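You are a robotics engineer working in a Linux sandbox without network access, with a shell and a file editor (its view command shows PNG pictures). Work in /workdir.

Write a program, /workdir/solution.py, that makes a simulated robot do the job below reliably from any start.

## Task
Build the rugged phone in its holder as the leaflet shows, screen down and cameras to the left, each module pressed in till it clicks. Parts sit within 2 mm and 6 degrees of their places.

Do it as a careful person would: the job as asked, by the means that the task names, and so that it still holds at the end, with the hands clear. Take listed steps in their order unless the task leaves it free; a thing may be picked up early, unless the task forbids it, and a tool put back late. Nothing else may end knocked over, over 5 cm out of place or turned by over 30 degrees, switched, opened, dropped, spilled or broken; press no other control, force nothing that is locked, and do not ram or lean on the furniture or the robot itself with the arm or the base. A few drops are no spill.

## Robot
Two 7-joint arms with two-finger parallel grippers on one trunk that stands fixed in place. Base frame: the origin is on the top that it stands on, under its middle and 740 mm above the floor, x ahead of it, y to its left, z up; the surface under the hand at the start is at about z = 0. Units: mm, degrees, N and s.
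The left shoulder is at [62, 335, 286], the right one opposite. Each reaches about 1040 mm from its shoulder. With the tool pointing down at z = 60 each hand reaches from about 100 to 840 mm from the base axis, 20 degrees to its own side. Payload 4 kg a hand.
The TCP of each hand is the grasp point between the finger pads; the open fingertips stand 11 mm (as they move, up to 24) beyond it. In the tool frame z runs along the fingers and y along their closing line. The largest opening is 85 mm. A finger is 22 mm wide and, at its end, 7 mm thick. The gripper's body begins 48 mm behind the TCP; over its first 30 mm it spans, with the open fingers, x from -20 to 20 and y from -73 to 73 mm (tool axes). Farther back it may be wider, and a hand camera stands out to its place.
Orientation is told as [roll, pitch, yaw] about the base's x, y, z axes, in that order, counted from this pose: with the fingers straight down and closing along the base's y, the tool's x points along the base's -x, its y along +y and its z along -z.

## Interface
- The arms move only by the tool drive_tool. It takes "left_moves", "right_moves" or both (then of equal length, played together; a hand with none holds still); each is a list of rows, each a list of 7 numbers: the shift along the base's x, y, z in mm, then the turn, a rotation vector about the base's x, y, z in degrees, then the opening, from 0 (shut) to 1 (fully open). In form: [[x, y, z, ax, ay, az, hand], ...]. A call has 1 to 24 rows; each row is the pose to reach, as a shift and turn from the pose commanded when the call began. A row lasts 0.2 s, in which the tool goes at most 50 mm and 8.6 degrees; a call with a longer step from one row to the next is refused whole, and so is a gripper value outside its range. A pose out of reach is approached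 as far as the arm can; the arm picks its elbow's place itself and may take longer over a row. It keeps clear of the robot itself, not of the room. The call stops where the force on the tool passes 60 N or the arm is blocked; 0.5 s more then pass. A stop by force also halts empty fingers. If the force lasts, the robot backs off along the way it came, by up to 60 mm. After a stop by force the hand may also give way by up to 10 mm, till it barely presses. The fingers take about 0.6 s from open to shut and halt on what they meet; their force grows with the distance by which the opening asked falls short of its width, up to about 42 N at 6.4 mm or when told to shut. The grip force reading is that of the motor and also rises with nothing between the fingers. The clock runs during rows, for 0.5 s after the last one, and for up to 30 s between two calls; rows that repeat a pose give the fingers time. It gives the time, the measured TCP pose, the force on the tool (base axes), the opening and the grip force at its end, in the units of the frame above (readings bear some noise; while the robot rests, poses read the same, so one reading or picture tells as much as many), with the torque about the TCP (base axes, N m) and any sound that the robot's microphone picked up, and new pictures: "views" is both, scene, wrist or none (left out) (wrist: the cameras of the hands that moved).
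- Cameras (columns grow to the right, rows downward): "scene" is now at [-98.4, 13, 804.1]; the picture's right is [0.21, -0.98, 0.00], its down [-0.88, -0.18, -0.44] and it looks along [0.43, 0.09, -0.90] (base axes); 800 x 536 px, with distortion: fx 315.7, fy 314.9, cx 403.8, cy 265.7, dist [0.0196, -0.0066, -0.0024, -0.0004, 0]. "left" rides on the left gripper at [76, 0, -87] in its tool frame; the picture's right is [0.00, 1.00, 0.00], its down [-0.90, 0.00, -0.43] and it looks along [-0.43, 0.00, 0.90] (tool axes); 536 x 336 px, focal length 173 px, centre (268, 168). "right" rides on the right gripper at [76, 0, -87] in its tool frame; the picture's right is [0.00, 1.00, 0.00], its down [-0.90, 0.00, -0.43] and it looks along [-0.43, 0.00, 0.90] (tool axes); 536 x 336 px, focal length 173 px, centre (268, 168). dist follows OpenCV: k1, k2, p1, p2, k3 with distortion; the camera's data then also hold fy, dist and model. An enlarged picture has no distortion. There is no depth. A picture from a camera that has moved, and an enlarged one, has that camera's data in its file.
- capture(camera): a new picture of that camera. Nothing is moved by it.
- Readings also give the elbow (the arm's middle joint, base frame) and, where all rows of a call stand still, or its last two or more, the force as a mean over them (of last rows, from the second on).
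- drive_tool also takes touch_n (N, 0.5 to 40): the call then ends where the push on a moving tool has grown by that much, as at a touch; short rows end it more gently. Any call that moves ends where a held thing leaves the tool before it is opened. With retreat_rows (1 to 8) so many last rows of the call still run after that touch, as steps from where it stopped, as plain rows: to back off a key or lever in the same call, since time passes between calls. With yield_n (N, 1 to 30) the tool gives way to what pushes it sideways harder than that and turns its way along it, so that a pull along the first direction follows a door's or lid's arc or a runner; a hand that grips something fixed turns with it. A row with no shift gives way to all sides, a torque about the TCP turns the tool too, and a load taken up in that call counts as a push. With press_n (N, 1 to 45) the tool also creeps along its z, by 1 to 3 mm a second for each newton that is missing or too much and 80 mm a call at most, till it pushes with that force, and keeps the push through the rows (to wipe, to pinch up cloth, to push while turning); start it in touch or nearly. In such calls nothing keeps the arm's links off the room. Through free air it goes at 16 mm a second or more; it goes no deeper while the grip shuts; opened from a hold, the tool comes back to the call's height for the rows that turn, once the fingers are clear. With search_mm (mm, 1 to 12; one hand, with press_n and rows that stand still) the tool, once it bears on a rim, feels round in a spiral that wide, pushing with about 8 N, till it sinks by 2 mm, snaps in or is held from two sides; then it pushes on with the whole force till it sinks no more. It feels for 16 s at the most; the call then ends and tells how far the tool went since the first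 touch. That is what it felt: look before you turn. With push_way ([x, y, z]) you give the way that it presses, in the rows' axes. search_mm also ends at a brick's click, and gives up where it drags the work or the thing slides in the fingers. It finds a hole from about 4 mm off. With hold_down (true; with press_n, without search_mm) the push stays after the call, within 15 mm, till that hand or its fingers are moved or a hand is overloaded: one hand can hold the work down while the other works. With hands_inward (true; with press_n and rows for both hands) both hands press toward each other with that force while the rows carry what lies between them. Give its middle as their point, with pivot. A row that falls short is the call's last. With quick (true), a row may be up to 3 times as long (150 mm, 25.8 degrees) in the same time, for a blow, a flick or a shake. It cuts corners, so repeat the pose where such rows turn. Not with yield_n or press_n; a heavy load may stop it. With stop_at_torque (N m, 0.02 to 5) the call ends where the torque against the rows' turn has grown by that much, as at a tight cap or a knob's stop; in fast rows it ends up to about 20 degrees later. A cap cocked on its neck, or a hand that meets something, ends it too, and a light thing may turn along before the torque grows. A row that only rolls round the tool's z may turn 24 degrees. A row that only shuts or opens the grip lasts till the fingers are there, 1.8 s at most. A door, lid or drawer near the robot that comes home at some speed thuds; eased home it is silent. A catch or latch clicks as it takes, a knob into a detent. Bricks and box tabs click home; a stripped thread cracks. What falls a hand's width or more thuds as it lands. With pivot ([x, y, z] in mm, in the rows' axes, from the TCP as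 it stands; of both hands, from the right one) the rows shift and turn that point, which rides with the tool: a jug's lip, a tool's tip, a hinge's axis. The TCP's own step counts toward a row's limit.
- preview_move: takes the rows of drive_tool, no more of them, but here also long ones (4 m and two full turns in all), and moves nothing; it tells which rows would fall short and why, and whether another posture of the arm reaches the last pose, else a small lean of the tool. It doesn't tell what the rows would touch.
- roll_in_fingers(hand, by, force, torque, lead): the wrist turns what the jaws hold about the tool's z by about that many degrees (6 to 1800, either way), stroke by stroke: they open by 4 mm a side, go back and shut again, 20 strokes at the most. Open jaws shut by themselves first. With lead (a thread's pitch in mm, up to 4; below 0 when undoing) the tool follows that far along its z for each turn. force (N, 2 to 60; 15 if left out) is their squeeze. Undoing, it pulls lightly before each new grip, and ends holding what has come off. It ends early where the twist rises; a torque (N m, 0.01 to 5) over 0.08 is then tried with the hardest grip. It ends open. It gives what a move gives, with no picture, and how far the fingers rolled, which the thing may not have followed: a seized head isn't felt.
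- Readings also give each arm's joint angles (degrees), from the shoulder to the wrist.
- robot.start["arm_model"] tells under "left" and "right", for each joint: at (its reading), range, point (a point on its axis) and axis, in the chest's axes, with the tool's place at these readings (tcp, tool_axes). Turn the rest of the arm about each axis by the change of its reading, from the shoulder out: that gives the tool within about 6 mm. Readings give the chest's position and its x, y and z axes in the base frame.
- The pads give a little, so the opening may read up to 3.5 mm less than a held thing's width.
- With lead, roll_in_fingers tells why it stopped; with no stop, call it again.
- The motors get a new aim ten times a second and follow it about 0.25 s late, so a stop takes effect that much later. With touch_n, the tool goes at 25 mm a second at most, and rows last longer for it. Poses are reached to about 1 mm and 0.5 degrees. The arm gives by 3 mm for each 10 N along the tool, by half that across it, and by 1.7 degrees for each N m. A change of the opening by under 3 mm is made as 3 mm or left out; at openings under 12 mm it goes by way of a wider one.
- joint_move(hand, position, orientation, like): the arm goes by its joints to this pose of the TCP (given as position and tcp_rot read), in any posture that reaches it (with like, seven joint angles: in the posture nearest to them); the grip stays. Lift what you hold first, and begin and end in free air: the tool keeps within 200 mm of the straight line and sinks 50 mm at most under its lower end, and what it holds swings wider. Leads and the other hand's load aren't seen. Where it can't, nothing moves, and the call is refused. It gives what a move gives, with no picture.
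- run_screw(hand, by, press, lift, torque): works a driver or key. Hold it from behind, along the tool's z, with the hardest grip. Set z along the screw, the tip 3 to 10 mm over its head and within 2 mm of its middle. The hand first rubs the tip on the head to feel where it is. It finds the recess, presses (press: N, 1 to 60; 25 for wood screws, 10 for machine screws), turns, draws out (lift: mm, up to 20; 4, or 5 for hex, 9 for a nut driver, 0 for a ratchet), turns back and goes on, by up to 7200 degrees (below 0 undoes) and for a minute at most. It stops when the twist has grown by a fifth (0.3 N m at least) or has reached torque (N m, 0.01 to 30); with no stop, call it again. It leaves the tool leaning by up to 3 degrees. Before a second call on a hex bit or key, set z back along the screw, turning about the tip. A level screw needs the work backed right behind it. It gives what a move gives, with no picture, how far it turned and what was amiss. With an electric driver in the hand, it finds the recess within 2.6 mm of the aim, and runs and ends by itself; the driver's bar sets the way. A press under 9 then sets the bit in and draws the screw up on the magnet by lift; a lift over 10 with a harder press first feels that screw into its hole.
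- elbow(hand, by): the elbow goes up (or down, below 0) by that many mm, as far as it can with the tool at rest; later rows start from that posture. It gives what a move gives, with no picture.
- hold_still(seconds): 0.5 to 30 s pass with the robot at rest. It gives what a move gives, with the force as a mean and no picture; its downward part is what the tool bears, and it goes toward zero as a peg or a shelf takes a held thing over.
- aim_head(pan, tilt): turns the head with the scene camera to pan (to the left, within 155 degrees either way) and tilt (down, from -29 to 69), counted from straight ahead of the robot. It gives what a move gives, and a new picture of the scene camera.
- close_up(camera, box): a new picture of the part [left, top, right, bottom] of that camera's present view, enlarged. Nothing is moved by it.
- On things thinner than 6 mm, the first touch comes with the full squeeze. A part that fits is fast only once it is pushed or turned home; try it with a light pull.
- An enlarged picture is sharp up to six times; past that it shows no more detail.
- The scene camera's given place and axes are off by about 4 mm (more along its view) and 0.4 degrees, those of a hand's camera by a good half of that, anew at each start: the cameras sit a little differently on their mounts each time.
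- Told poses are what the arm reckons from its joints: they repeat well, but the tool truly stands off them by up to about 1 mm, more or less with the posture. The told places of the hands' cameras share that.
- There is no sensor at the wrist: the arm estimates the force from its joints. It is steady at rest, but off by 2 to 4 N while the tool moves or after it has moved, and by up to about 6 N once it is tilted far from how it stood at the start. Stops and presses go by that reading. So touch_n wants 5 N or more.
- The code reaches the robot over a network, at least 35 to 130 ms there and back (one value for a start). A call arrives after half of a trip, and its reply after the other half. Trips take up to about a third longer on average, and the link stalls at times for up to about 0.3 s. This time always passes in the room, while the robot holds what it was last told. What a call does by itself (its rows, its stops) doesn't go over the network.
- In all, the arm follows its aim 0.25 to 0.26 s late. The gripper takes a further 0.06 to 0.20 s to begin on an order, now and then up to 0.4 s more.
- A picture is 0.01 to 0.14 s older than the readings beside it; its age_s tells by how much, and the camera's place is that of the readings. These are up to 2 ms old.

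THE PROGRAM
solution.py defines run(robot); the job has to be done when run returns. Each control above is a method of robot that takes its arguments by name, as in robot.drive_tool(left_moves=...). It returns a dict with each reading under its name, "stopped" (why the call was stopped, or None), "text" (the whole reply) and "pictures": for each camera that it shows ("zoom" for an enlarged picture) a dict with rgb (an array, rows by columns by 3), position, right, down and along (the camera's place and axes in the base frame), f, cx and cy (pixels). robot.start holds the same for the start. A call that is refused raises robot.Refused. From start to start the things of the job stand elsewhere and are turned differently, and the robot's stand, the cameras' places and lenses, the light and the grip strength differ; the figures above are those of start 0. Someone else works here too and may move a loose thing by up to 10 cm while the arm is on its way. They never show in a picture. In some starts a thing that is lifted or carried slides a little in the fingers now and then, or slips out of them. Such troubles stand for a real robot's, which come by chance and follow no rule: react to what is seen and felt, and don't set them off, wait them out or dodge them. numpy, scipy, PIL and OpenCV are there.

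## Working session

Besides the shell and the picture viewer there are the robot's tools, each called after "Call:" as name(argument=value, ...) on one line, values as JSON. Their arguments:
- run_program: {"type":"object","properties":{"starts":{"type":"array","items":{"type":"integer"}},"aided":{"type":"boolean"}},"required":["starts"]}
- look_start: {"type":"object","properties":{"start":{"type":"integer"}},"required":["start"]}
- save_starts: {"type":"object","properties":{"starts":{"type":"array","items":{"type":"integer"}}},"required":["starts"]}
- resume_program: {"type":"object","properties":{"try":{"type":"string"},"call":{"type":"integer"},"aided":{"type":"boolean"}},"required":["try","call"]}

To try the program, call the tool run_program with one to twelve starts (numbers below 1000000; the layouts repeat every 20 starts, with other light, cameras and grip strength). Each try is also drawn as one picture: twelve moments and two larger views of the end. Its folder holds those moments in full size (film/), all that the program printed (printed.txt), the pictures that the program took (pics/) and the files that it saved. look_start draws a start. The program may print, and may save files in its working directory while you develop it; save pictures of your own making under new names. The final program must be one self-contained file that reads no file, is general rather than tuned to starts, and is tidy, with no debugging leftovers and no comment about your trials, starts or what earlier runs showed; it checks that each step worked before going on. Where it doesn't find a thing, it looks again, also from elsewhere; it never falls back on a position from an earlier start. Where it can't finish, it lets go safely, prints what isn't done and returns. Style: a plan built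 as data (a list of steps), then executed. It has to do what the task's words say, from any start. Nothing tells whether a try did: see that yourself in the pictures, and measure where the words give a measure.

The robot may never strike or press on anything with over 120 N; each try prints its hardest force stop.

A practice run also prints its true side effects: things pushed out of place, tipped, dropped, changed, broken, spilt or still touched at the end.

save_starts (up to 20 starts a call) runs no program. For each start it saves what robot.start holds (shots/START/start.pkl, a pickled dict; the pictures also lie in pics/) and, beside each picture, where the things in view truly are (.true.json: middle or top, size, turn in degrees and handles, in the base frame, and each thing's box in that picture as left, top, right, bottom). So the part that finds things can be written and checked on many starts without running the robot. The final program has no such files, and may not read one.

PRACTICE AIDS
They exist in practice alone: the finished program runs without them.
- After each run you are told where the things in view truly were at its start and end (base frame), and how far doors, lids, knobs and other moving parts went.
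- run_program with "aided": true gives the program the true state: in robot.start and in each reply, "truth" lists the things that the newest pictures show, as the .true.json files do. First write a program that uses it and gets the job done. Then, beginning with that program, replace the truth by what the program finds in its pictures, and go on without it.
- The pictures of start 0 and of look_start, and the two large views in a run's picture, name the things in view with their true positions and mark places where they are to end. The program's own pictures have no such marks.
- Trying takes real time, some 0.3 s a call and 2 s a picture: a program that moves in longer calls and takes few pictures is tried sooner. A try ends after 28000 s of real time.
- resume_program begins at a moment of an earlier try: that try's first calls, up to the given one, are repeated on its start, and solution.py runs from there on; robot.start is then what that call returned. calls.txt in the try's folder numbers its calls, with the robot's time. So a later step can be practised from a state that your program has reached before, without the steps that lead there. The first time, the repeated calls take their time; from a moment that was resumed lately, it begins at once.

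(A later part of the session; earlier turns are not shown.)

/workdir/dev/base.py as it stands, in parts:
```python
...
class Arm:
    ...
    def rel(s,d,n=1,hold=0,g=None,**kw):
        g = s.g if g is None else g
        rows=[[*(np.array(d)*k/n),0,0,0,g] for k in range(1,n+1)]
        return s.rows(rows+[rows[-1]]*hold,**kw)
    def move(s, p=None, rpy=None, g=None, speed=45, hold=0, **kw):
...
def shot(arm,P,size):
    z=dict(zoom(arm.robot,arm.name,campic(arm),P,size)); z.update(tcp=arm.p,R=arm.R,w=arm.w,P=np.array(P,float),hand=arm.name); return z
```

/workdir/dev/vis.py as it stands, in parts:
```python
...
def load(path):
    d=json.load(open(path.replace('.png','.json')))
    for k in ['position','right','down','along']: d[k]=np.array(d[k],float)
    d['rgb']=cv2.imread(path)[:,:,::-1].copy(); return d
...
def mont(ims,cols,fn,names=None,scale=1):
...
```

```bash
cd /workdir; ls runs/002_start0/pics runs/006_start15 | head -60; cat dev/layouts.py; cat dev/m5.py; cat dev/m4.py dev/m3.py
```

```text
runs/002_start0/pics:
000_left.json
000_left.png
000_right.json
000_right.png
000_scene.json
000_scene.png
001_zoom.json
001_zoom.png
002_zoom.json
002_zoom.png
003_zoom.json
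003_zoom.png
004_zoom.json
004_zoom.png
005_zoom.json
005_zoom.png
006_zoom.json
006_zoom.png
007_zoom.json
007_zoom.png
008_zoom.json
008_zoom.png
009_zoom.json
009_zoom.png

runs/006_start15:
calls.txt
film
film.png
pics
printed.txt
solution.py
survey.pkl
import json, numpy as np
def truth(s):
    T={}
    for c in ['scene','left','right']:
        d=json.load(open(f'/workdir/shots/{s}/pics/000_{c}.true.json'))
        for t in d['things']: T[t['name']]=np.array([*t['centre'][:2],t['yaw']])
    return T
def fit(A,B):
    a=A.mean(0);b=B.mean(0);H=(A-a).T@(B-b)
    th=np.arctan2(H[0,1]-H[1,0],H[0,0]+H[1,1]);R=np.array([[np.cos(th),-np.sin(th)],[np.sin(th),np.cos(th)]])
    return R,b-R@a,np.degrees(th)
LM=['antenna block','card module','charge board','copper shield','earpiece','fingerprint reader','large camera','loudspeaker','medium camera','red power link','small camera','vibration coin motor']
RM=['main board','phone cell','charging coil','orange bridge ribbon','camera window','orange finger grip']
def full():
    T=[truth(s) for s in range(20)]
    T[0]['orange finger grip']=np.array([350,-291,-88.])
    for G in (LM,RM):
        M={n:T[0][n] for n in G if n in T[0]}
        for it in range(3):
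            acc={}
            for t in T:
                c=[n for n in M if n in t]
                R,o,th=fit(np.array([t[n][:2] for n in c]),np.array([M[n][:2] for n in c]))
                for n in G:
                    if n in t: acc.setdefault(n,[]).append([*(R@t[n][:2]+o),t[n][2]+th])
            M={n:np.mean(v,0) for n,v in acc.items()}
        for t in T:
            c=[n for n in M if n in t]
            R,o,th=fit(np.array([M[n][:2] for n in c]),np.array([t[n][:2] for n in c]))
            for n in G: t[n]=np.array([*(R@M[n][:2]+o),M[n][2]+th])
    return T
if __name__=='__main__':
    T=full()
    for s,t in enumerate(T):
        o=[]
        for n,p in t.items():
            dl=np.hypot(p[0]-60,p[1]-330);dr=np.hypot(p[0]-60,p[1]+330)
            own=dl if n in LM else dr
            if own<245: o.append(f"{n.split()[0] if n.split()[0] not in('orange','red') else n.split()[-1]}:{dl:.0f}/{dr:.0f}"+('!!' if max(dl,dr)>720 else ''))
        print(s,' '.join(o))
from m4 import *
import sys
def stripes(n,pitch,w,h,z,cx=0): return cat([rect(cx,(k-(n-1)/2)*pitch,w,h,z,4,sides='bt') for k in range(n)]+[rect(cx,(k-(n-1)/2)*pitch,w,h,z,1,sides='lr') for k in range(n)])
M={
'motor':(dict(D=9,d=7,z=4),lambda D,d,z:[disc(0,0,D,z),disc(0,0,d,z)]),
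'reader':(dict(D=12,d=10,z=4),lambda D,d,z:[disc(0,0,D,z),disc(0,0,d,z)]),
'ear':(dict(a=6,b=11,p=1.8,w=4,h=1,z=5),lambda a,b,p,w,h,z:[rect(0,0,a,b,z),stripes(5,p,w,h,z)]),
'speaker':(dict(a=15,b=17,p=1.85,w=10,h=1,z=6),lambda a,b,p,w,h,z:[rect(0,0,a,b,z,m=.2),stripes(7,p,w,h,z)]),
'antenna':(dict(a=7.6,b=10.6,p=3,w=6,h=1.2,z=5),lambda a,b,p,w,h,z:[rect(0,0,a,b,z,sides='t'),stripes(3,p,w,h,z)]),
'card':(dict(a=9,b=7,p=2.3,h=1.3,z=4,B=12),lambda a,b,p,h,z,B:[rect(0,0,a,b,z),stripes(3,p,a,h,z),rect(0,0,14,B,z,sides='t')]),
'shield':(dict(a=14,b=12,u=4,v=3,d=1.2,z=4),lambda a,b,u,v,d,z:[rect(0,0,a,b,z)]+[disc(i*u,j*v,d,z,10) for i in (-1,1) for j in (-1,1)]),
'large':(dict(a=13,zb=6,d1=8.8,d2=6.3,d3=2.8,z=7),lambda a,zb,d1,d2,d3,z:[rect(0,0,a,a,zb),disc(0,0,d1,z),disc(0,0,d2,z),disc(0,0,d3,z,12)]),
'medium':(dict(a=11,zb=5.5,d1=7.5,d2=5.4,d3=2.3,z=6.5),lambda a,zb,d1,d2,d3,z:[rect(0,0,a,a,zb),disc(0,0,d1,z),disc(0,0,d2,z),disc(0,0,d3,z,12)]),
'small':(dict(a=9,zb=5,d1=6.2,d2=4.5,d3=2,z=6),lambda a,zb,d1,d2,d3,z:[rect(0,0,a,a,zb,sides='t'),disc(0,0,d1,z),disc(0,0,d2,z),disc(0,0,d3,z,12)]),
'link':(dict(a=5,b=9,z=7,e=9,h=8,zf=5.5),lambda a,b,z,e,h,zf:[rect(-6,0,a,b,z),rect(e-5,0,10,h,zf,sides='trb')]),
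'coil':(dict(a=26,b=22,zb=2.6,d1=18.6,d2=7.6,z=3),lambda a,b,zb,d1,d2,z:[rect(0,0,a,b,zb,sides='t'),disc(0,0,d1,z),disc(0,0,d2,z)]),
'window':(dict(p=16.5,d1=11,d2=8,d3=3.4,z=4,a=18,b=50),lambda p,d1,d2,d3,z,a,b:[disc(0,k*p,d,z,20) for k in(-1,0,1) for d in(d1,d2,d3)]+[rect(0,0,a,b,z,sides='t')]),
'grip':(dict(p=2.55,w=36.4,h=1.3,z=4,b=18),lambda p,w,h,z,b:[stripes(4,p,w,h,z),rect(0,0,50,b,z,sides='t')]),
'ribbon':(dict(u=34.6,a=5.2,b=9.2,z=8,p=1.35,h=.65,zb=6.3,B=9),lambda u,a,b,z,p,h,zb,B:[rect(-u,0,a,b,z,5),rect(u,0,a,b,z,5),rect(0,0,60,B,zb,20,sides='t'),rect(-20,0,20,B,zb,sides='b'),rect(20,0,20,B,zb,sides='b')]),
'charge':(dict(u=-5.5,v=-1,a=6,b=10,z=2,A=21,B=22),lambda u,v,a,b,z,A,B:[rect(u,v,a,b,z),rect(0,0,A,B,z,sides='t'),rect(0,0,21,22,z,sides='lr'),rect(0,0,21,22,z-2,sides='b')]),
'cell':(dict(u=-22.2,v=-14,a=7.5,b=10.6,z=6,cu=5.5,cv=-10),lambda u,v,a,b,z,cu,cv:[rect(u,v,a,b,z,sides='trb'),rect(0,0,51.6,47.6,z,20,sides='t'),rect(0,0,51.6,47.6,z-3,20,sides='lr')]),
'board':(dict(z=2,cu=-15.5,v1=16,v2=0,v3=-17,su=4,v4=17,v5=-17,ru=19,v6=12,v7=-14),lambda z,cu,v1,v2,v3,su,v4,v5,ru,v6,v7:[rect(cu,v1,9,9,z),rect(cu,v2,11,11,z),rect(cu,v3,13,13,z),rect(su,v5,14,12,z),rect(ru,v6,6,10,z),rect(ru,v7,6,10,z),rect(0,0,48,52,z,30,sides='tlr')]),
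'cover':(dict(z=12,u=-51.5,v1=16,v2=0,v3=-17,d1=7.6,d2=9.3,d3=11,a=152,b=64),lambda z,u,v1,v2,v3,d1,d2,d3,a,b:[disc(u,v1,d1,z),disc(u,v2,d2,z),disc(u,v3,d3,z),rect(0,0,a,b,z,30)]),
'holder':(dict(z=19,a=136,b=48),lambda z,a,b:[rect(0,0,a,b,z,30,m=.03,sides='tlr'),rect(0,0,a,b,z,30,m=.03,sides='b')]),
}
OFF={'board':(-.7,-.1),'cell':(-.5,-.2),'holder':(5.7,3.3),'grip':(-.9,.3),'ribbon':(-.6,-.2),'coil':(-.2,0),'charge':(-.3,-.2),'cover':(0,-.3),'speaker':(0,.3)}
POSE={}
ims=[]
for n,(d,f) in M.items():
    C=cams_of(n);k=list(d);V=S[n]
    def fn(x):
        P,Tn=cat(f(*x[3:3+len(k)]));R=rz(x[2]);P=P@R.T+[x[0],x[1],0]
        o=[]
        for i,c in enumerate(C):
            c=dict(c);c['position']=c['position']+x[3+len(k)+3*i:6+len(k)+3*i];o.append((c,P,Tn@R.T))
        return o
    x0=np.r_[OFF.get(n,(0,0)),0,list(d.values()),np.zeros(3*len(C))]
    x=fit(fn,x0,V,(4,3,2,2),prior=lambda x:np.r_[x[3+len(k):]*3,(x-x0)[:3+len(k)]*.1])
    print(n,x[:3],{a:round(float(b),2) for a,b in zip(k,x[3:])})
    c,P,_=fn(x)[1]; ims.append(draw(c,P))
    POSE[n]=[local(c,np.r_[x[0],x[1],0,x[2]]) for c,_,_ in fn(x)]
pickle.dump(POSE,open('localcams.pkl','wb'))
mont(ims,4,'../pics/a.png',scale=.85)
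from m3 import *
T={'motor': [359.9,270.3,-99.0], 'ear': [425.5,317.7,-101.4], 'antenna': [483.4,261.2,-101.2], 'charge': [487.2,313.0,-89.9], 'speaker': [352.1,166.6,-92.8], 'shield': [479.7,209.3,-96.2], 'card': [355.9,218.4,-88.7], 'large': [421.6,265.6,-95.4], 'medium': [363.5,322.1,-101.6], 'link': [417.3,207.9,-94.6],'reader': [413.6,162.0,-100.0], 'small': [475.8,157.4,-93.9],
'board': [400.1,-192.2,-116.8],'cell': [325.8,-153.3,-118.4], 'coil': [287.0,-218.8,-115.4], 'ribbon': [345.1,-280.6,-119.4], 'window': [270.9,-280.2,-113.4], 'grip': [391.0,-304.8,-116.6],'cover':[473,10,-103],'holder':[370,36,-90]}
def cams_of(n,pose=None):
    if pose is None: pose=np.r_[T[n][:2],0 if n in('cover','holder') else 13,T[n][2]]
    return [local(fixcam(v,HE[v['hand']]),pose) for v in S[n]]
def show(c,z,w,h,res,step=1):
    im=top(c,z,-w/2,w/2,-h/2,h/2,res)
    im=np.ascontiguousarray(np.nan_to_num(im).clip(0,255).astype(np.uint8))
    H,W=im.shape[:2]
    for k in range(-200,200):
        x=int((k*step+w/2)/res);y=int((h/2-k*step)/res);L=14 if k%5==0 else 6
        if 0<=x<W:
            cv2.line(im,(x,0),(x,L),(255,255,0),1);cv2.line(im,(x,H),(x,H-L),(255,255,0),1)
            if k%5==0: cv2.putText(im,f'{k*step:g}',(x+2,24),0,.4,(255,255,0))
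        if 0<=y<H:
            cv2.line(im,(0,y),(L,y),(255,255,0),1);cv2.line(im,(W,y),(W-L,y),(255,255,0),1)
            if k%5==0: cv2.putText(im,f'{k*step:g}',(16,y+4),0,.4,(255,255,0))
    return im
if __name__=='__main__':
    H={'motor':4,'ear':5,'antenna':5,'shield':4,'card':4,'large':7,'medium':6.5,'small':6,'reader':4,'link':7}
    ims=[];nm=[]
    for n,h in H.items():
        C=cams_of(n)
        for c in C[:3]: ims.append(show(c,h,24,20,1/13));nm.append(n)
    mont(ims,6,'../pics/a.png',nm)
from fit import *
from m2 import pads,tip,cam_tool
S=pickle.load(open('../runs/006_start15/survey.pkl','rb'))
HE={'left':np.array([.42,1.65,-2.75,-.085,-.19,.05]),'right':np.array([1.072,-0.968,1.613,0.151,0.317,-0.052])}
def sample(c,P):
    q=proj(c,P).astype(np.float32)-.5
    im=cv2.remap(c['rgb'],q[...,0],q[...,1],cv2.INTER_CUBIC).astype(np.float32)
    H,W=c['rgb'].shape[:2]
    im[(q[...,0]<0)|(q[...,0]>W-1)|(q[...,1]<0)|(q[...,1]>H-1)]=np.nan
    return im
def local(c,pose):
    R=rz(pose[3]);q=dict(c);q['position']=R.T@(c['position']-pose[:3])
    for k in ('right','down','along'): q[k]=R.T@c[k]
    return q
def section(cams,axis,a0,a1,b0,b1,z0,z1,res=.02):
    A=np.arange(a0,a1,res);Z=np.arange(z1,z0,-res);out=[]
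    for c in cams:
        acc=[]
        for b in np.linspace(b0,b1,5):
            P=np.zeros((len(Z),len(A),3));P[...,axis]=A[None];P[...,1-axis]=b;P[...,2]=Z[:,None]
            acc.append(sample(c,P))
        m=np.mean(acc,0)
        if np.isfinite(m).mean()>.99: out.append(m)
    return np.array(out)
def ruled(im,a0,z1,res=.02,step=1):
    im=np.ascontiguousarray(np.nan_to_num(im).clip(0,255).astype(np.uint8))
    if im.ndim==2: im=np.dstack([im]*3)
    H,W=im.shape[:2];o=im.copy()
    for a in np.arange(np.ceil(a0/step)*step,a0+W*res,step):
        x=int((a-a0)/res);cv2.line(o,(x,0),(x,H),(255,0,0),1);cv2.putText(im,f'{a:g}',(x+2,10),0,.35,(255,255,0));cv2.putText(o,f'{a:g}',(x+2,10),0,.35,(255,255,0))
    for z in np.arange(np.floor(z1/step)*step,z1-H*res,-step):
        y=int((z1-z)/res);cv2.line(o,(0,y),(W,y),(255,0,0),1);cv2.putText(im,f'{z:g}',(2,y-2),0,.35,(255,255,0));cv2.putText(o,f'{z:g}',(2,y-2),0,.35,(255,255,0))
    return cv2.addWeighted(im,.75,o,.25,0)
def top(c,z,u0,u1,v0,v1,res,step=1):
    U=np.arange(u0,u1,res)+res/2;Vv=np.arange(v1,v0,-res)-res/2
    P=np.zeros((len(Vv),len(U),3));P[...,0]=U[None];P[...,1]=Vv[:,None];P[...,2]=z
    return sample(c,P)
if __name__=='__main__':
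    V=S['frame']
    def fn(x):
        P,T=cat([rect(-35.5,0,30,34,0,14),rect(18,0,44,40,0,14)])
        R=rz(x[3]);P=P@R.T+x[:3];T=T@R.T
        return [(fixcam(v,HE['left']+np.r_[0,0,0,x[7+6*i:10+6*i]],x[4+6*i:7+6*i]),P,T) for i,v in enumerate(V)]
    x=fit(fn,np.r_[256.47,84.6,17.1,-93.92,np.zeros(6*len(V))],V,(5,3,2),prior=lambda x:(x[4:].reshape(-1,6)*[2,2,2,10,10,10]).ravel())
    print(x[:4])
    cams=[local(c,x[:4]) for c,P,T in fn(x)]
    pickle.dump(cams,open('frame_cams.pkl','wb'))
    ims=[]
    for axis,a0,a1,b0,b1 in [(0,-76,-57,17,20),(0,-76,-57,-1,1),(0,-17,2,-5,5),(0,40,59,9,16),(0,60,79,4,8),(1,15,34,-50,-44),(1,15,34,45+7,58),(1,-34,-15,52,58)]:
        m=section(cams,axis,a0,a1,b0,b1,-1,3.5,.025).mean(3)
        m=m/np.percentile(m,85,axis=(1,2))[:,None,None]*200
        ims.append(ruled(m.max(0),a0,3.5,.025))
    mont(ims,2,'../pics/a.png')
```

View /workdir/start0/pics/000_scene.png

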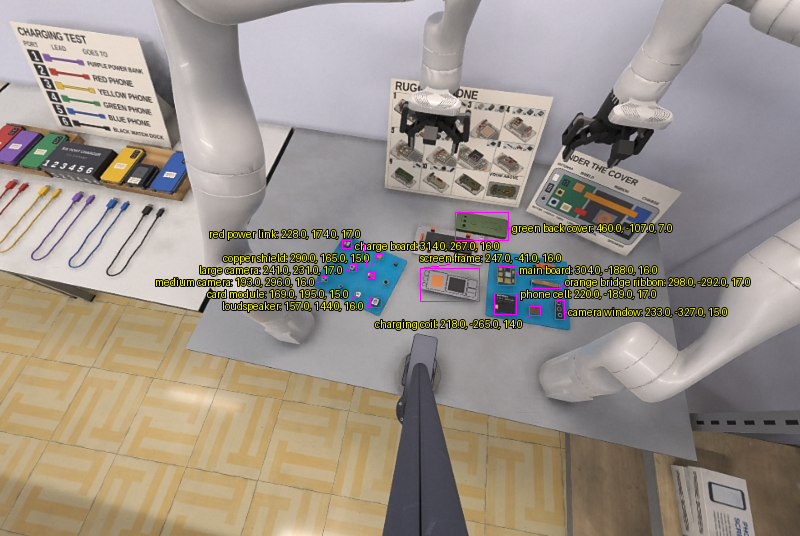

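```bash
cd /workdir/dev; python -c "
from vis import *
ims=[cv2.imread(f'../runs/002_start0/pics/00{i}_zoom.png')[:,:,::-1] for i in range(1,10)]
mont(ims,3,'../pics/a.png',list(range(1,10)),scale=.7)
"
```

```text
(no output)
```

View /workdir/pics/a.png

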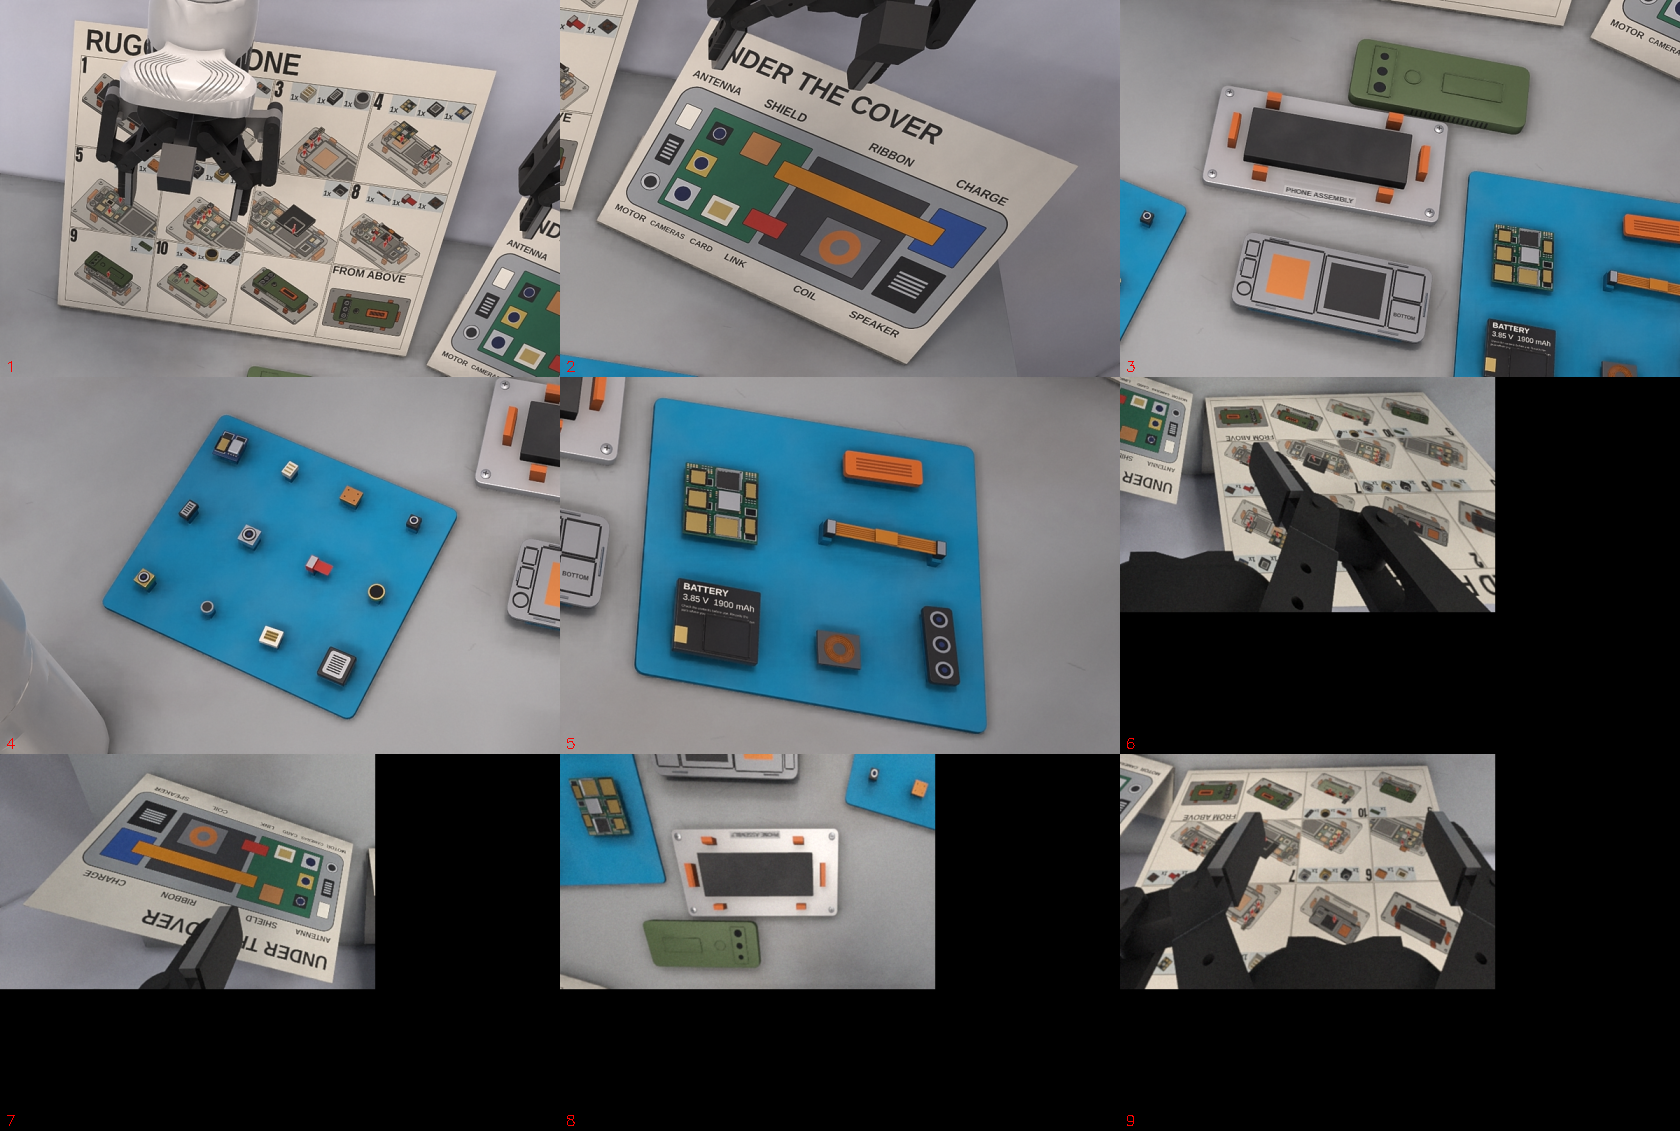

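```bash
cd /workdir; grep -h "joints allow" -r runs/*/printed.txt | head -5; cat dev/base.py > solution.py; cat >> solution.py <<'EOF'
def tip(w): return 10.8+np.sqrt(57.5**2-(w/2-5.5)**2)-44
def rz(a):
    a=np.radians(a); return np.array([[np.cos(a),-np.sin(a)],[np.sin(a),np.cos(a)]])
T={'frame':[256.5,84.6,-93.9],'motor': [359.9,270.3,-99.0], 'ear': [425.5,317.7,-101.4], 'antenna': [483.4,261.2,-101.2]}
SH=[]
def say(tag,A):
    r=A.last
    print(tag,'t',r['time_s'],'p',A.p,'F',A.F,'w',A.w,'grip',r[A.name+'_finger_force'],'stop',r['stopped'], {k:v for k,v in r.items() if 'sound' in k or 'hear' in k})
def snap(A,tag,size=70,off=20):
    s=shot(A,A.p+A.R@[0,0,off],size); s['tag']=tag; SH.append(s)
def run(robot):
    L=Arm(robot,'left'); Rr=Arm(robot,'right')
    H=np.array([373.1,30.2])
    x,y,a=T['frame']
    L.move([x,y,90],[0,0,a],g=.95,hold=1)
    print(L.last['text']); print(list(L.last))
    L.move([x,y,9+tip(64)],hold=2); say('down',L)
    L.rel([0,0,0],g=56/85,hold=3); say('grip',L); snap(L,'frame grip',150)
    L.move([x,y,70],hold=1); say('lift',L)
    L.move([*H,70],[0,0,-90],hold=1); L.move([*H,19+8-4+tip(64)],hold=2); say('over',L); snap(L,'frame over',150)
    L.rel([0,0,-12],n=12,touch_n=8); say('touch',L); print(L.last['text'])
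    L.rel([0,0,0],g=.9,hold=2); say('open',L)
    L.move([*H,80],hold=1);snap(L,'frame placed',200,60)
    for n,seat,w,h in [('antenna',(-67.5,17.5),8,5),('ear',(-67.5,0),8,5),('motor',(-67.5,-18),9,4)]:
        x,y,a=T[n]; dep=2.3
        L.move([x,y,70],[0,0,a+90],g=(w+10)/85,hold=1)
        L.move([x,y,13+h-dep+24],hold=2); say('down',L); snap(L,n+' down',40)
        L.rel([0,0,0],g=(w-2)/85,hold=3); say('grip',L); snap(L,n+' grip',40)
        L.move([x,y,70],hold=1); say('lift',L); snap(L,n+' lift',40)
        s=H+rz(-90)@seat
        L.move([*s,70],[0,0,0],hold=1); L.move([*s,23.5+4+h-dep+24],hold=2); say('over',L); snap(L,n+' over',40)
        L.rel([0,0,-6],n=12,touch_n=6); say('touch',L); print(L.last['text']); snap(L,n+' touch',40)
        if n=='ear':
            for k in range(6):
                L.rel([0,0,-1],hold=1); say('push',L); print(L.last['text'][:400])
        L.rel([0,0,0],g=(w+6)/85,hold=2); say('open',L)
        L.rel([0,0,10],hold=1);snap(L,n+' placed',40,30)
        L.rel([0,0,0],g=0,hold=3); say('shut',L)
        L.rel([0,0,-12],n=12,touch_n=6); say('touch',L)
        for k in range(9):
            L.rel([0,0,-1.5],hold=1); say('push',L); print(L.last['text'][:100], '...', L.last['text'][-200:])
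            if abs(L.F[2])>40: break
        L.move([*s,70],g=.4,hold=1); snap(L,n+' pressed',40,45)
    pickle.dump(SH,open('shots.pkl','wb'))
EOF
```

```text
right joints allow a turn about the tool's z of: [360.0, -40.0]
left joints allow a turn about the tool's z of: [90.0, -360.0]
left joints allow a turn about the tool's z of: [80.0, -360.0]
left joints allow a turn about the tool's z of: [130.0, -320.0]
```

Call:
run_program(starts=[15])

```text
start 15: the program ran to its end; ended at 105 s after 102 calls; force stops 0; side effects: none; picture: runs/007_start15/film.png
truly, at the start (base frame, mm): screen frame middle [256.0, 85.0, 16.0], turned -94.0 degrees; vibration coin motor middle [360.0, 270.0, 15.0], turned -99.0 degrees; earpiece middle [425.0, 318.0, 16.0], turned -101.0 degrees; antenna block middle [483.0, 261.0, 16.0], turned -101.0 degrees; main board middle [400.0, -192.0, 16.0], turned -117.0 degrees; charge board middle [487.0, 313.0, 16.0], turned -90.0 degrees; loudspeaker middle [352.0, 167.0, 16.0], turned -93.0 degrees; copper shield middle [480.0, 209.0, 15.0], turned -96.0 degrees; card module middle [356.0, 218.0, 15.0], turned -89.0 degrees; large camera middle [422.0, 266.0, 17.0], turned -95.0 degrees; medium camera middle [364.0, 322.0, 16.0], turned -102.0 degrees; phone cell middle [326.0, -153.0, 17.0], turned -118.0 degrees; charging coil middle [287.0, -219.0, 14.0], turned -115.0 degrees; red power link middle [417.0, 208.0, 17.0], turned -95.0 degrees; orange bridge ribbon middle [345.0, -281.0, 17.0], turned -119.0 degrees; green back cover middle [473.0, 10.0, 7.0], turned -103.0 degrees
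truly, at the end (base frame, mm): screen frame middle [373.0, 30.0, 23.0], turned -90.0 degrees; vibration coin motor middle [360.0, 270.0, 15.0], turned -99.0 degrees; earpiece middle [425.0, 317.0, 16.0], turned -102.0 degrees; antenna block middle [391.0, 97.0, 27.0], turned -89.0 degrees; main board middle [400.0, -192.0, 16.0], turned -117.0 degrees; charge board middle [487.0, 313.0, 16.0], turned -90.0 degrees; loudspeaker middle [352.0, 167.0, 16.0], turned -93.0 degrees; copper shield middle [480.0, 209.0, 15.0], turned -96.0 degrees; card module middle [356.0, 218.0, 15.0], turned -89.0 degrees; large camera middle [422.0, 266.0, 17.0], turned -95.0 degrees; medium camera middle [364.0, 322.0, 16.0], turned -102.0 degrees; phone cell middle [326.0, -153.0, 17.0], turned -118.0 degrees; charging coil middle [287.0, -219.0, 14.0], turned -115.0 degrees; red power link middle [417.0, 208.0, 17.0], turned -95.0 degrees; orange bridge ribbon middle [345.0, -281.0, 17.0], turned -119.0 degrees; green back cover middle [473.0, 10.0, 7.0], turned -103.0 degrees
he tool's z of: [100.0, -360.0]
chest position: [-0.0, -0.1, 285.7]
chest axes: [[1.0, 0.0, 0.0001], [0.0, 1.0, 0.0], [-0.0001, 0.0, 1.0]]
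head pan, tilt: [-9.3, 67.0]
push t 98.9 p [355.4  97.3  49.2] F [-4.4  1.7 14.7] w 0.0 grip 29.7 stop None {}
time_s: 98.9
left_position: [355.4, 97.3, 49.2]
left_tcp_rot: [0.3, 0.0, -0.2]
left_wrist_force: [-4 ... oints allow a turn about the tool's z of: [100.0, -360.0]
chest position: [-0.0, -0.1, 285.7]
chest axes: [[1.0, 0.0, 0.0002], [0.0, 1.0, 0.0001], [-0.0002, -0.0001, 1.0]]
head pan, tilt: [-9.3, 67.0]
push t 99.8 p [355.4  97.3  49.2] F [-4.8  2.1 17. ] w 0.0 grip 29.9 stop None {}
time_s: 99.8
left_position: [355.4, 97.3, 49.2]
left_tcp_rot: [0.3, 0.0, -0.2]
left_wrist_force: [-4 ... oints allow a turn about the tool's z of: [100.0, -360.0]
chest position: [-0.1, -0.1, 285.7]
chest axes: [[1.0, 0.0, 0.0002], [0.0, 1.0, 0.0001], [-0.0002, -0.0001, 1.0]]
head pan, tilt: [-9.3, 67.0]
push t 100.8 p [355.4  97.3  49.1] F [-5.8  2.8 22.3] w 0.0 grip 29.5 stop None {}
time_s: 100.8
left_position: [355.4, 97.3, 49.1]
left_tcp_rot: [0.3, -0.1, -0.2]
left_wrist_force: [ ... oints allow a turn about the tool's z of: [100.0, -360.0]
chest position: [-0.1, -0.1, 285.7]
chest axes: [[1.0, 0.0, 0.0003], [0.0, 1.0, 0.0001], [-0.0003, -0.0001, 1.0]]
head pan, tilt: [-9.3, 67.0]
push t 101.7 p [355.4  97.2  49.1] F [-6.1  3.  24.8] w 0.0 grip 30.1 stop None {}
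time_s: 101.7
left_position: [355.4, 97.2, 49.1]
left_tcp_rot: [0.3, -0.1, -0.2]
left_wrist_force: [ ... oints allow a turn about the tool's z of: [100.0, -360.0]
chest position: [-0.1, -0.1, 285.7]
chest axes: [[1.0, 0.0, 0.0003], [0.0, 1.0, 0.0001], [-0.0003, -0.0001, 1.0]]
head pan, tilt: [-9.3, 67.0]
push t 102.7 p [355.3  97.2  49.1] F [-7.1  3.9 29.7] w 0.0 grip 29.7 stop None {}
time_s: 102.7
left_position: [355.3, 97.2, 49.1]
left_tcp_rot: [0.3, -0.2, -0.2]
left_wrist_force: [ ... oints allow a turn about the tool's z of: [100.0, -360.0]
chest position: [-0.1, -0.1, 285.7]
chest axes: [[1.0, 0.0, 0.0004], [0.0, 1.0, 0.0001], [-0.0004, -0.0001, 1.0]]
head pan, tilt: [-9.3, 67.0]
push t 103.6 p [355.3  97.2  49.1] F [-7.4  4.2 32.2] w 0.0 grip 29.7 stop None {}
time_s: 103.6
left_position: [355.3, 97.2, 49.1]
left_tcp_rot: [0.3, -0.2, -0.2]
left_wrist_force: [ ... oints allow a turn about the tool's z of: [100.0, -360.0]
chest position: [-0.1, -0.1, 285.7]
chest axes: [[1.0, 0.0, 0.0004], [0.0, 1.0, 0.0001], [-0.0004, -0.0001, 1.0]]
head pan, tilt: [-9.3, 67.0]
```

```bash
cd /workdir; grep -E "^(down|grip|lift|over|touch|open|push|shut|STOP)|ound|click" runs/007_start15/printed.txt | cut -c1-170; sed -n 1,32p runs/007_start15/printed.txt | cut -c1-700; cd dev; python -c "
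from vis import *
S=pickle.load(open('../runs/007_start15/shots.pkl','rb'))
mont([s['rgb'] for s in S],4,'../pics/a.png',[s['tag'] for s in S],scale=.75)
"
```

```text
down t 4.5 p [256.6  84.6  26.6] F [-0.3 -0.9 -1.3] w 81.1 grip 0.1 stop None {}
grip t 6.2 p [256.5  84.5  26.8] F [-1.  -1.8 -1.6] w 64.0 grip 31.6 stop None {}
lift t 7.2 p [256.3  84.7  70.4] F [-0.4 -1.2  0.3] w 64.0 grip 31.4 stop None {}
over t 9.8 p [372.6  29.8  40.5] F [-0.2 -1.9 -0.5] w 64.0 grip 31.5 stop None {}
touch t 12.7 p [372.7  29.5  33.8] F [-0.3 -1.2  0.6] w 64.0 grip 31.3 stop stopped in row 12 (left hand): the force on the tool changed by as much as was asked; the comm
open t 14.2 p [372.7  29.5  33.7] F [-0.2 -1.6 -0.2] w 76.8 grip 0.1 stop None {}
down t 19.3 p [483.8 260.9  39.6] F [-1.1 -1.7  0.3] w 17.9 grip 0.1 stop None {}
grip t 21.1 p [483.8 260.9  39.5] F [-1.1 -1.7  0.4] w 8.2 grip 31.0 stop None {}
lift t 22.0 p [483.3 261.6  70.9] F [-2.  -0.4  0.6] w 8.2 grip 30.3 stop None {}
over t 25.0 p [390.9  97.6  54.3] F [-1.4 -0.8 -0.2] w 8.2 grip 30.8 stop None {}
touch t 27.8 p [390.9  97.6  51.4] F [-1.  -0.3  1.2] w 8.2 grip 30.5 stop stopped in row 11 (left hand): the force on the tool changed by as much as was asked; the comma
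open t 29.2 p [390.9  97.6  51.4] F [-1.  -0.3  0.4] w 14.0 grip 0.1 stop None {}
shut t 31.7 p [390.7  97.5  61.2] F [-0.9 -0.5 -1.1] w 0.0 grip 32.0 stop None {}
touch t 34.4 p [391.3  97.8  54.1] F [-1.5 -1.   1. ] w 0.0 grip 30.2 stop stopped in row 11 (left hand): the force on the tool changed by as much as was asked; the comma
push t 35.3 p [391.4  97.7  54. ] F [-1.4 -0.8  2.8] w 0.0 grip 30.6 stop None {}
push t 36.2 p [391.7  97.6  53.8] F [-2.2  0.1  7.3] w 0.0 grip 29.8 stop None {}
push t 37.2 p [391.6  97.6  53.7] F [-1.4  0.   9.2] w 0.0 grip 30.0 stop None {}
push t 38.1 p [391.5  97.5  53.6] F [-3.1  1.1 13.8] w 0.0 grip 29.8 stop None {}
push t 39.1 p [391.5  97.8  52.6] F [-2.5  1.9 14.4] w 0.0 grip 29.8 stop None {'heard': 'snap'}
push t 40.0 p [391.6  97.8  52.6] F [-3.8  1.9 16.8] w 0.0 grip 29.9 stop None {}
push t 40.9 p [391.7  97.7  52.5] F [-4.6  2.6 21.5] w 0.0 grip 29.6 stop None {}
push t 41.9 p [391.7  97.6  52.5] F [-3.3  2.7 23.1] w 0.0 grip 30.4 stop None {}
push t 42.8 p [391.7  97.5  52.4] F [-4.2  3.4 27.9] w 0.0 grip 29.8 stop None {}
down t 46.7 p [425.5 316.8  40.6] F [-1.1 -1.4 -0.5] w 17.9 grip 0.1 stop None {}
grip t 48.2 p [425.6 316.9  41.8] F [-1.  -0.9  3.3] w 5.9 grip 0.3 stop None {}
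lift t 49.2 p [425.6 317.8  68.3] F [-0.6 -1.2 -0.8] w 5.9 grip 0.0 stop None {}
over t 52.4 p [373.   97.5  54.1] F [-0.1 -1.2  0.7] w 5.9 grip 0.0 stop None {}
touch t 55.3 p [373.5  98.5  49.8] F [-1.  -0.2  4.9] w 5.9 grip 0.9 stop None {}
push t 56.3 p [373.5  98.4  49.8] F [-1.1  0.6  5.9] w 5.9 grip 0.8 stop None {}
push t 57.2 p [373.5  98.3  49.8] F [-1.9  1.   8.4] w 5.9 grip 0.6 stop None {}
push t 58.2 p [373.5  98.3  49.7] F [-2.3  0.  10.3] w 5.9 grip 0.5 stop None {}
push t 59.1 p [373.5  98.2  49.7] F [-2.6  1.8 13.1] w 5.9 grip 1.0 stop None {}
push t 60.1 p [373.5  98.3  49.7] F [-3.3  0.8 15.4] w 5.9 grip 0.6 stop None {}
push t 61.0 p [373.5  98.3  49.6] F [-3.8  1.1 17.9] w 5.9 grip 0.7 stop None {}
open t 62.8 p [373.4  98.5  49.9] F [-1.  -1.3 -0.3] w 14.0 grip 0.0 stop None {}
shut t 65.3 p [373.3  98.   52.4] F [-1.1 -1.1 -0.5] w 0.0 grip 31.9 stop None {}
touch t 67.3 p [373.3  98.2  49.8] F [-0.9 -1.   1.4] w 0.0 grip 32.1 stop stopped in row 7 (left hand): the force on the tool changed by as much as was asked; the comman
push t 68.2 p [373.3  98.2  49.4] F [-1.5 -0.7  4.5] w 0.0 grip 30.8 stop None {}
push t 69.1 p [373.3  98.2  49.3] F [-2.1 -0.2  7.2] w 0.0 grip 30.6 stop None {}
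push t 70.1 p [373.3  98.2  49.3] F [-2.6  0.2  9.8] w 0.0 grip 29.9 stop None {}
push t 71.0 p [373.3  98.   49.3] F [-3.5  1.  14.8] w 0.0 grip 29.8 stop None {}
push t 72.0 p [373.3  98.   49.3] F [-4.1  1.3 17.3] w 0.0 grip 30.0 stop None {}
push t 72.9 p [373.2  98.   49.3] F [-4.9  2.1 22.2] w 0.0 grip 29.4 stop None {}
push t 73.8 p [373.2  98.   49.3] F [-5.4  2.5 24.6] w 0.0 grip 29.7 stop None {}
push t 74.8 p [373.2  98.   49.2] F [-6.1  3.2 29.5] w 0.0 grip 29.9 stop None {}
push t 75.7 p [373.2  98.   49.2] F [-6.6  3.6 31.9] w 0.0 grip 29.9 stop None {}
down t 79.5 p [359.9 269.6  39.5] F [-1.5 -1.9 -0.3] w 18.7 grip 0.0 stop None {}
grip t 81.1 p [360.  269.6  41.3] F [-2.  -1.7  4.2] w 5.9 grip 0.0 stop None {}
lift t 82.1 p [359.4 270.9  67.7] F [-1.2 -1.1 -1.8] w 5.9 grip 0.0 stop None {}
over t 84.9 p [355.   97.7  53.5] F [-1.6 -1.  -1.7] w 5.9 grip 0.0 stop None {}
touch t 88.0 p [355.2  97.4  49.7] F [-1.7 -1.5 -0.6] w 5.9 grip 0.1 stop stopped in row 12 (left hand): the force on the tool changed by as much as was asked; the comman
open t 89.3 p [355.2  97.7  49.7] F [-1.7 -0.3 -0.7] w 14.8 grip 0.1 stop None {}
shut t 91.9 p [355.1  97.4  59.7] F [-1.  -0.1 -1.3] w 0.0 grip 32.8 stop None {}
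touch t 95.2 p [355.3  97.4  49.3] F [-1.6 -0.2 -0.2] w 0.0 grip 30.0 stop stopped in row 12 (left hand): the force on the tool changed by as much as was asked; the comma
push t 96.1 p [355.3  97.4  49.3] F [-2.   0.1  2. ] w 0.0 grip 30.1 stop None {}
push t 97.0 p [355.3  97.4  49.2] F [-2.9  0.7  7. ] w 0.0 grip 29.6 stop None {}
push t 98.0 p [355.4  97.4  49.2] F [-3.4  1.   9.6] w 0.0 grip 30.0 stop None {}
push t 98.9 p [355.4  97.3  49.2] F [-4.4  1.7 14.7] w 0.0 grip 29.7 stop None {}
push t 99.8 p [355.4  97.3  49.2] F [-4.8  2.1 17. ] w 0.0 grip 29.9 stop None {}
push t 100.8 p [355.4  97.3  49.1] F [-5.8  2.8 22.3] w 0.0 grip 29.5 stop None {}
push t 101.7 p [355.4  97.2  49.1] F [-6.1  3.  24.8] w 0.0 grip 30.1 stop None {}
push t 102.7 p [355.3  97.2  49.1] F [-7.1  3.9 29.7] w 0.0 grip 29.7 stop None {}
push t 103.6 p [355.3  97.2  49.1] F [-7.4  4.2 32.2] w 0.0 grip 29.7 stop None {}
time_s: 3.1
left_position: [255.9, 84.8, 89.6]
left_tcp_rot: [0.2, 0.0, -93.9]
left_wrist_force: [-0.7, -2.0, -0.6]
left_ft_torque: [0.58, -0.12, 0.09]
left_opening: 81.1
left_finger_force: 0.1
left_joint angles: [5.8, 42.4, -67.1, 127.0, 55.4, 49.2, 164.4]
left_elbow: [339.0, 310.9, 601.0]
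right_position: [436.5, -144.2, 299.6]
right_tcp_rot: [0.1, 0.0, 0.0]
right_wrist_force: [-0.2, 0.0, -0.1]
right_ft_torque: [-0.01, -0.02, 0.0]
right_opening: 85.0
right_finger_force: 0.0
right_joint angles: [-0.8, 20.0, -37.7, 88.0, 12.4, 76.2, 141.8]
right_elbow: [200.0, -339.1, 683.1]
left joints allow a turn about the tool's z of: [30.0, -360.0]
chest position: [-0.0, -0.1, 285.7]
chest axes: [[1.0, 0.0, 0.0], [0.0, 1.0, 0.0], [0.0, 0.0, 1.0]]
head pan, tilt: [-9.3, 67.0]
['stopped', 'text', 'time_s', 'left_position', 'left_tcp_rot', 'left_wrist_force', 'left_ft_torque', 'left_opening', 'left_finger_force', 'left_joint angles', 'left_elbow', 'right_position', 'right_tcp_rot', 'right_wrist_force', 'right_ft_torque', 'right_opening', 'right_finger_force', 'right_joint angles', 'right_elbow', "left joints allow a turn about the tool's z of", 'chest position', 'chest axes', 'head pan, tilt', 'pictures']
down t 4.5 p [256.6  84.6  26.6] F [-0.3 -0.9 -1.3] w 81.1 grip 0.1 stop None {}
grip t 6.2 p [256.5  84.5  26.8] F [-1.  -1.8 -1.6] w 64.0 grip 31.6 stop None {}
lift t 7.2 p [256.3  84.7  70.4] F [-0.4 -1.2  0.3] w 64.0 grip 31.4 stop None {}
over t 9.8 p [372.6  29.8  40.5] F [-0.2 -1.9 -0.5] w 64.0 grip 31.5 stop None {}
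touch t 12.7 p [372.7  29.5  33.8] F [-0.3 -1.2  0.6] w 64.0 grip 31.3 stop stopped in row 12 (left hand): the force on the tool changed by as much as was asked; the commanded pose now lies on the row's line, as far along as the tool got {}
time_s: 12.7
left_position: [372.7, 29.5, 33.8]
left_tcp_rot: [-0.1, -0.1, -90.0]
left_wrist_force: [-0.3, -1.2, 0.6]
left_ft_torque: [0.26, -0.11, 0.22]
```

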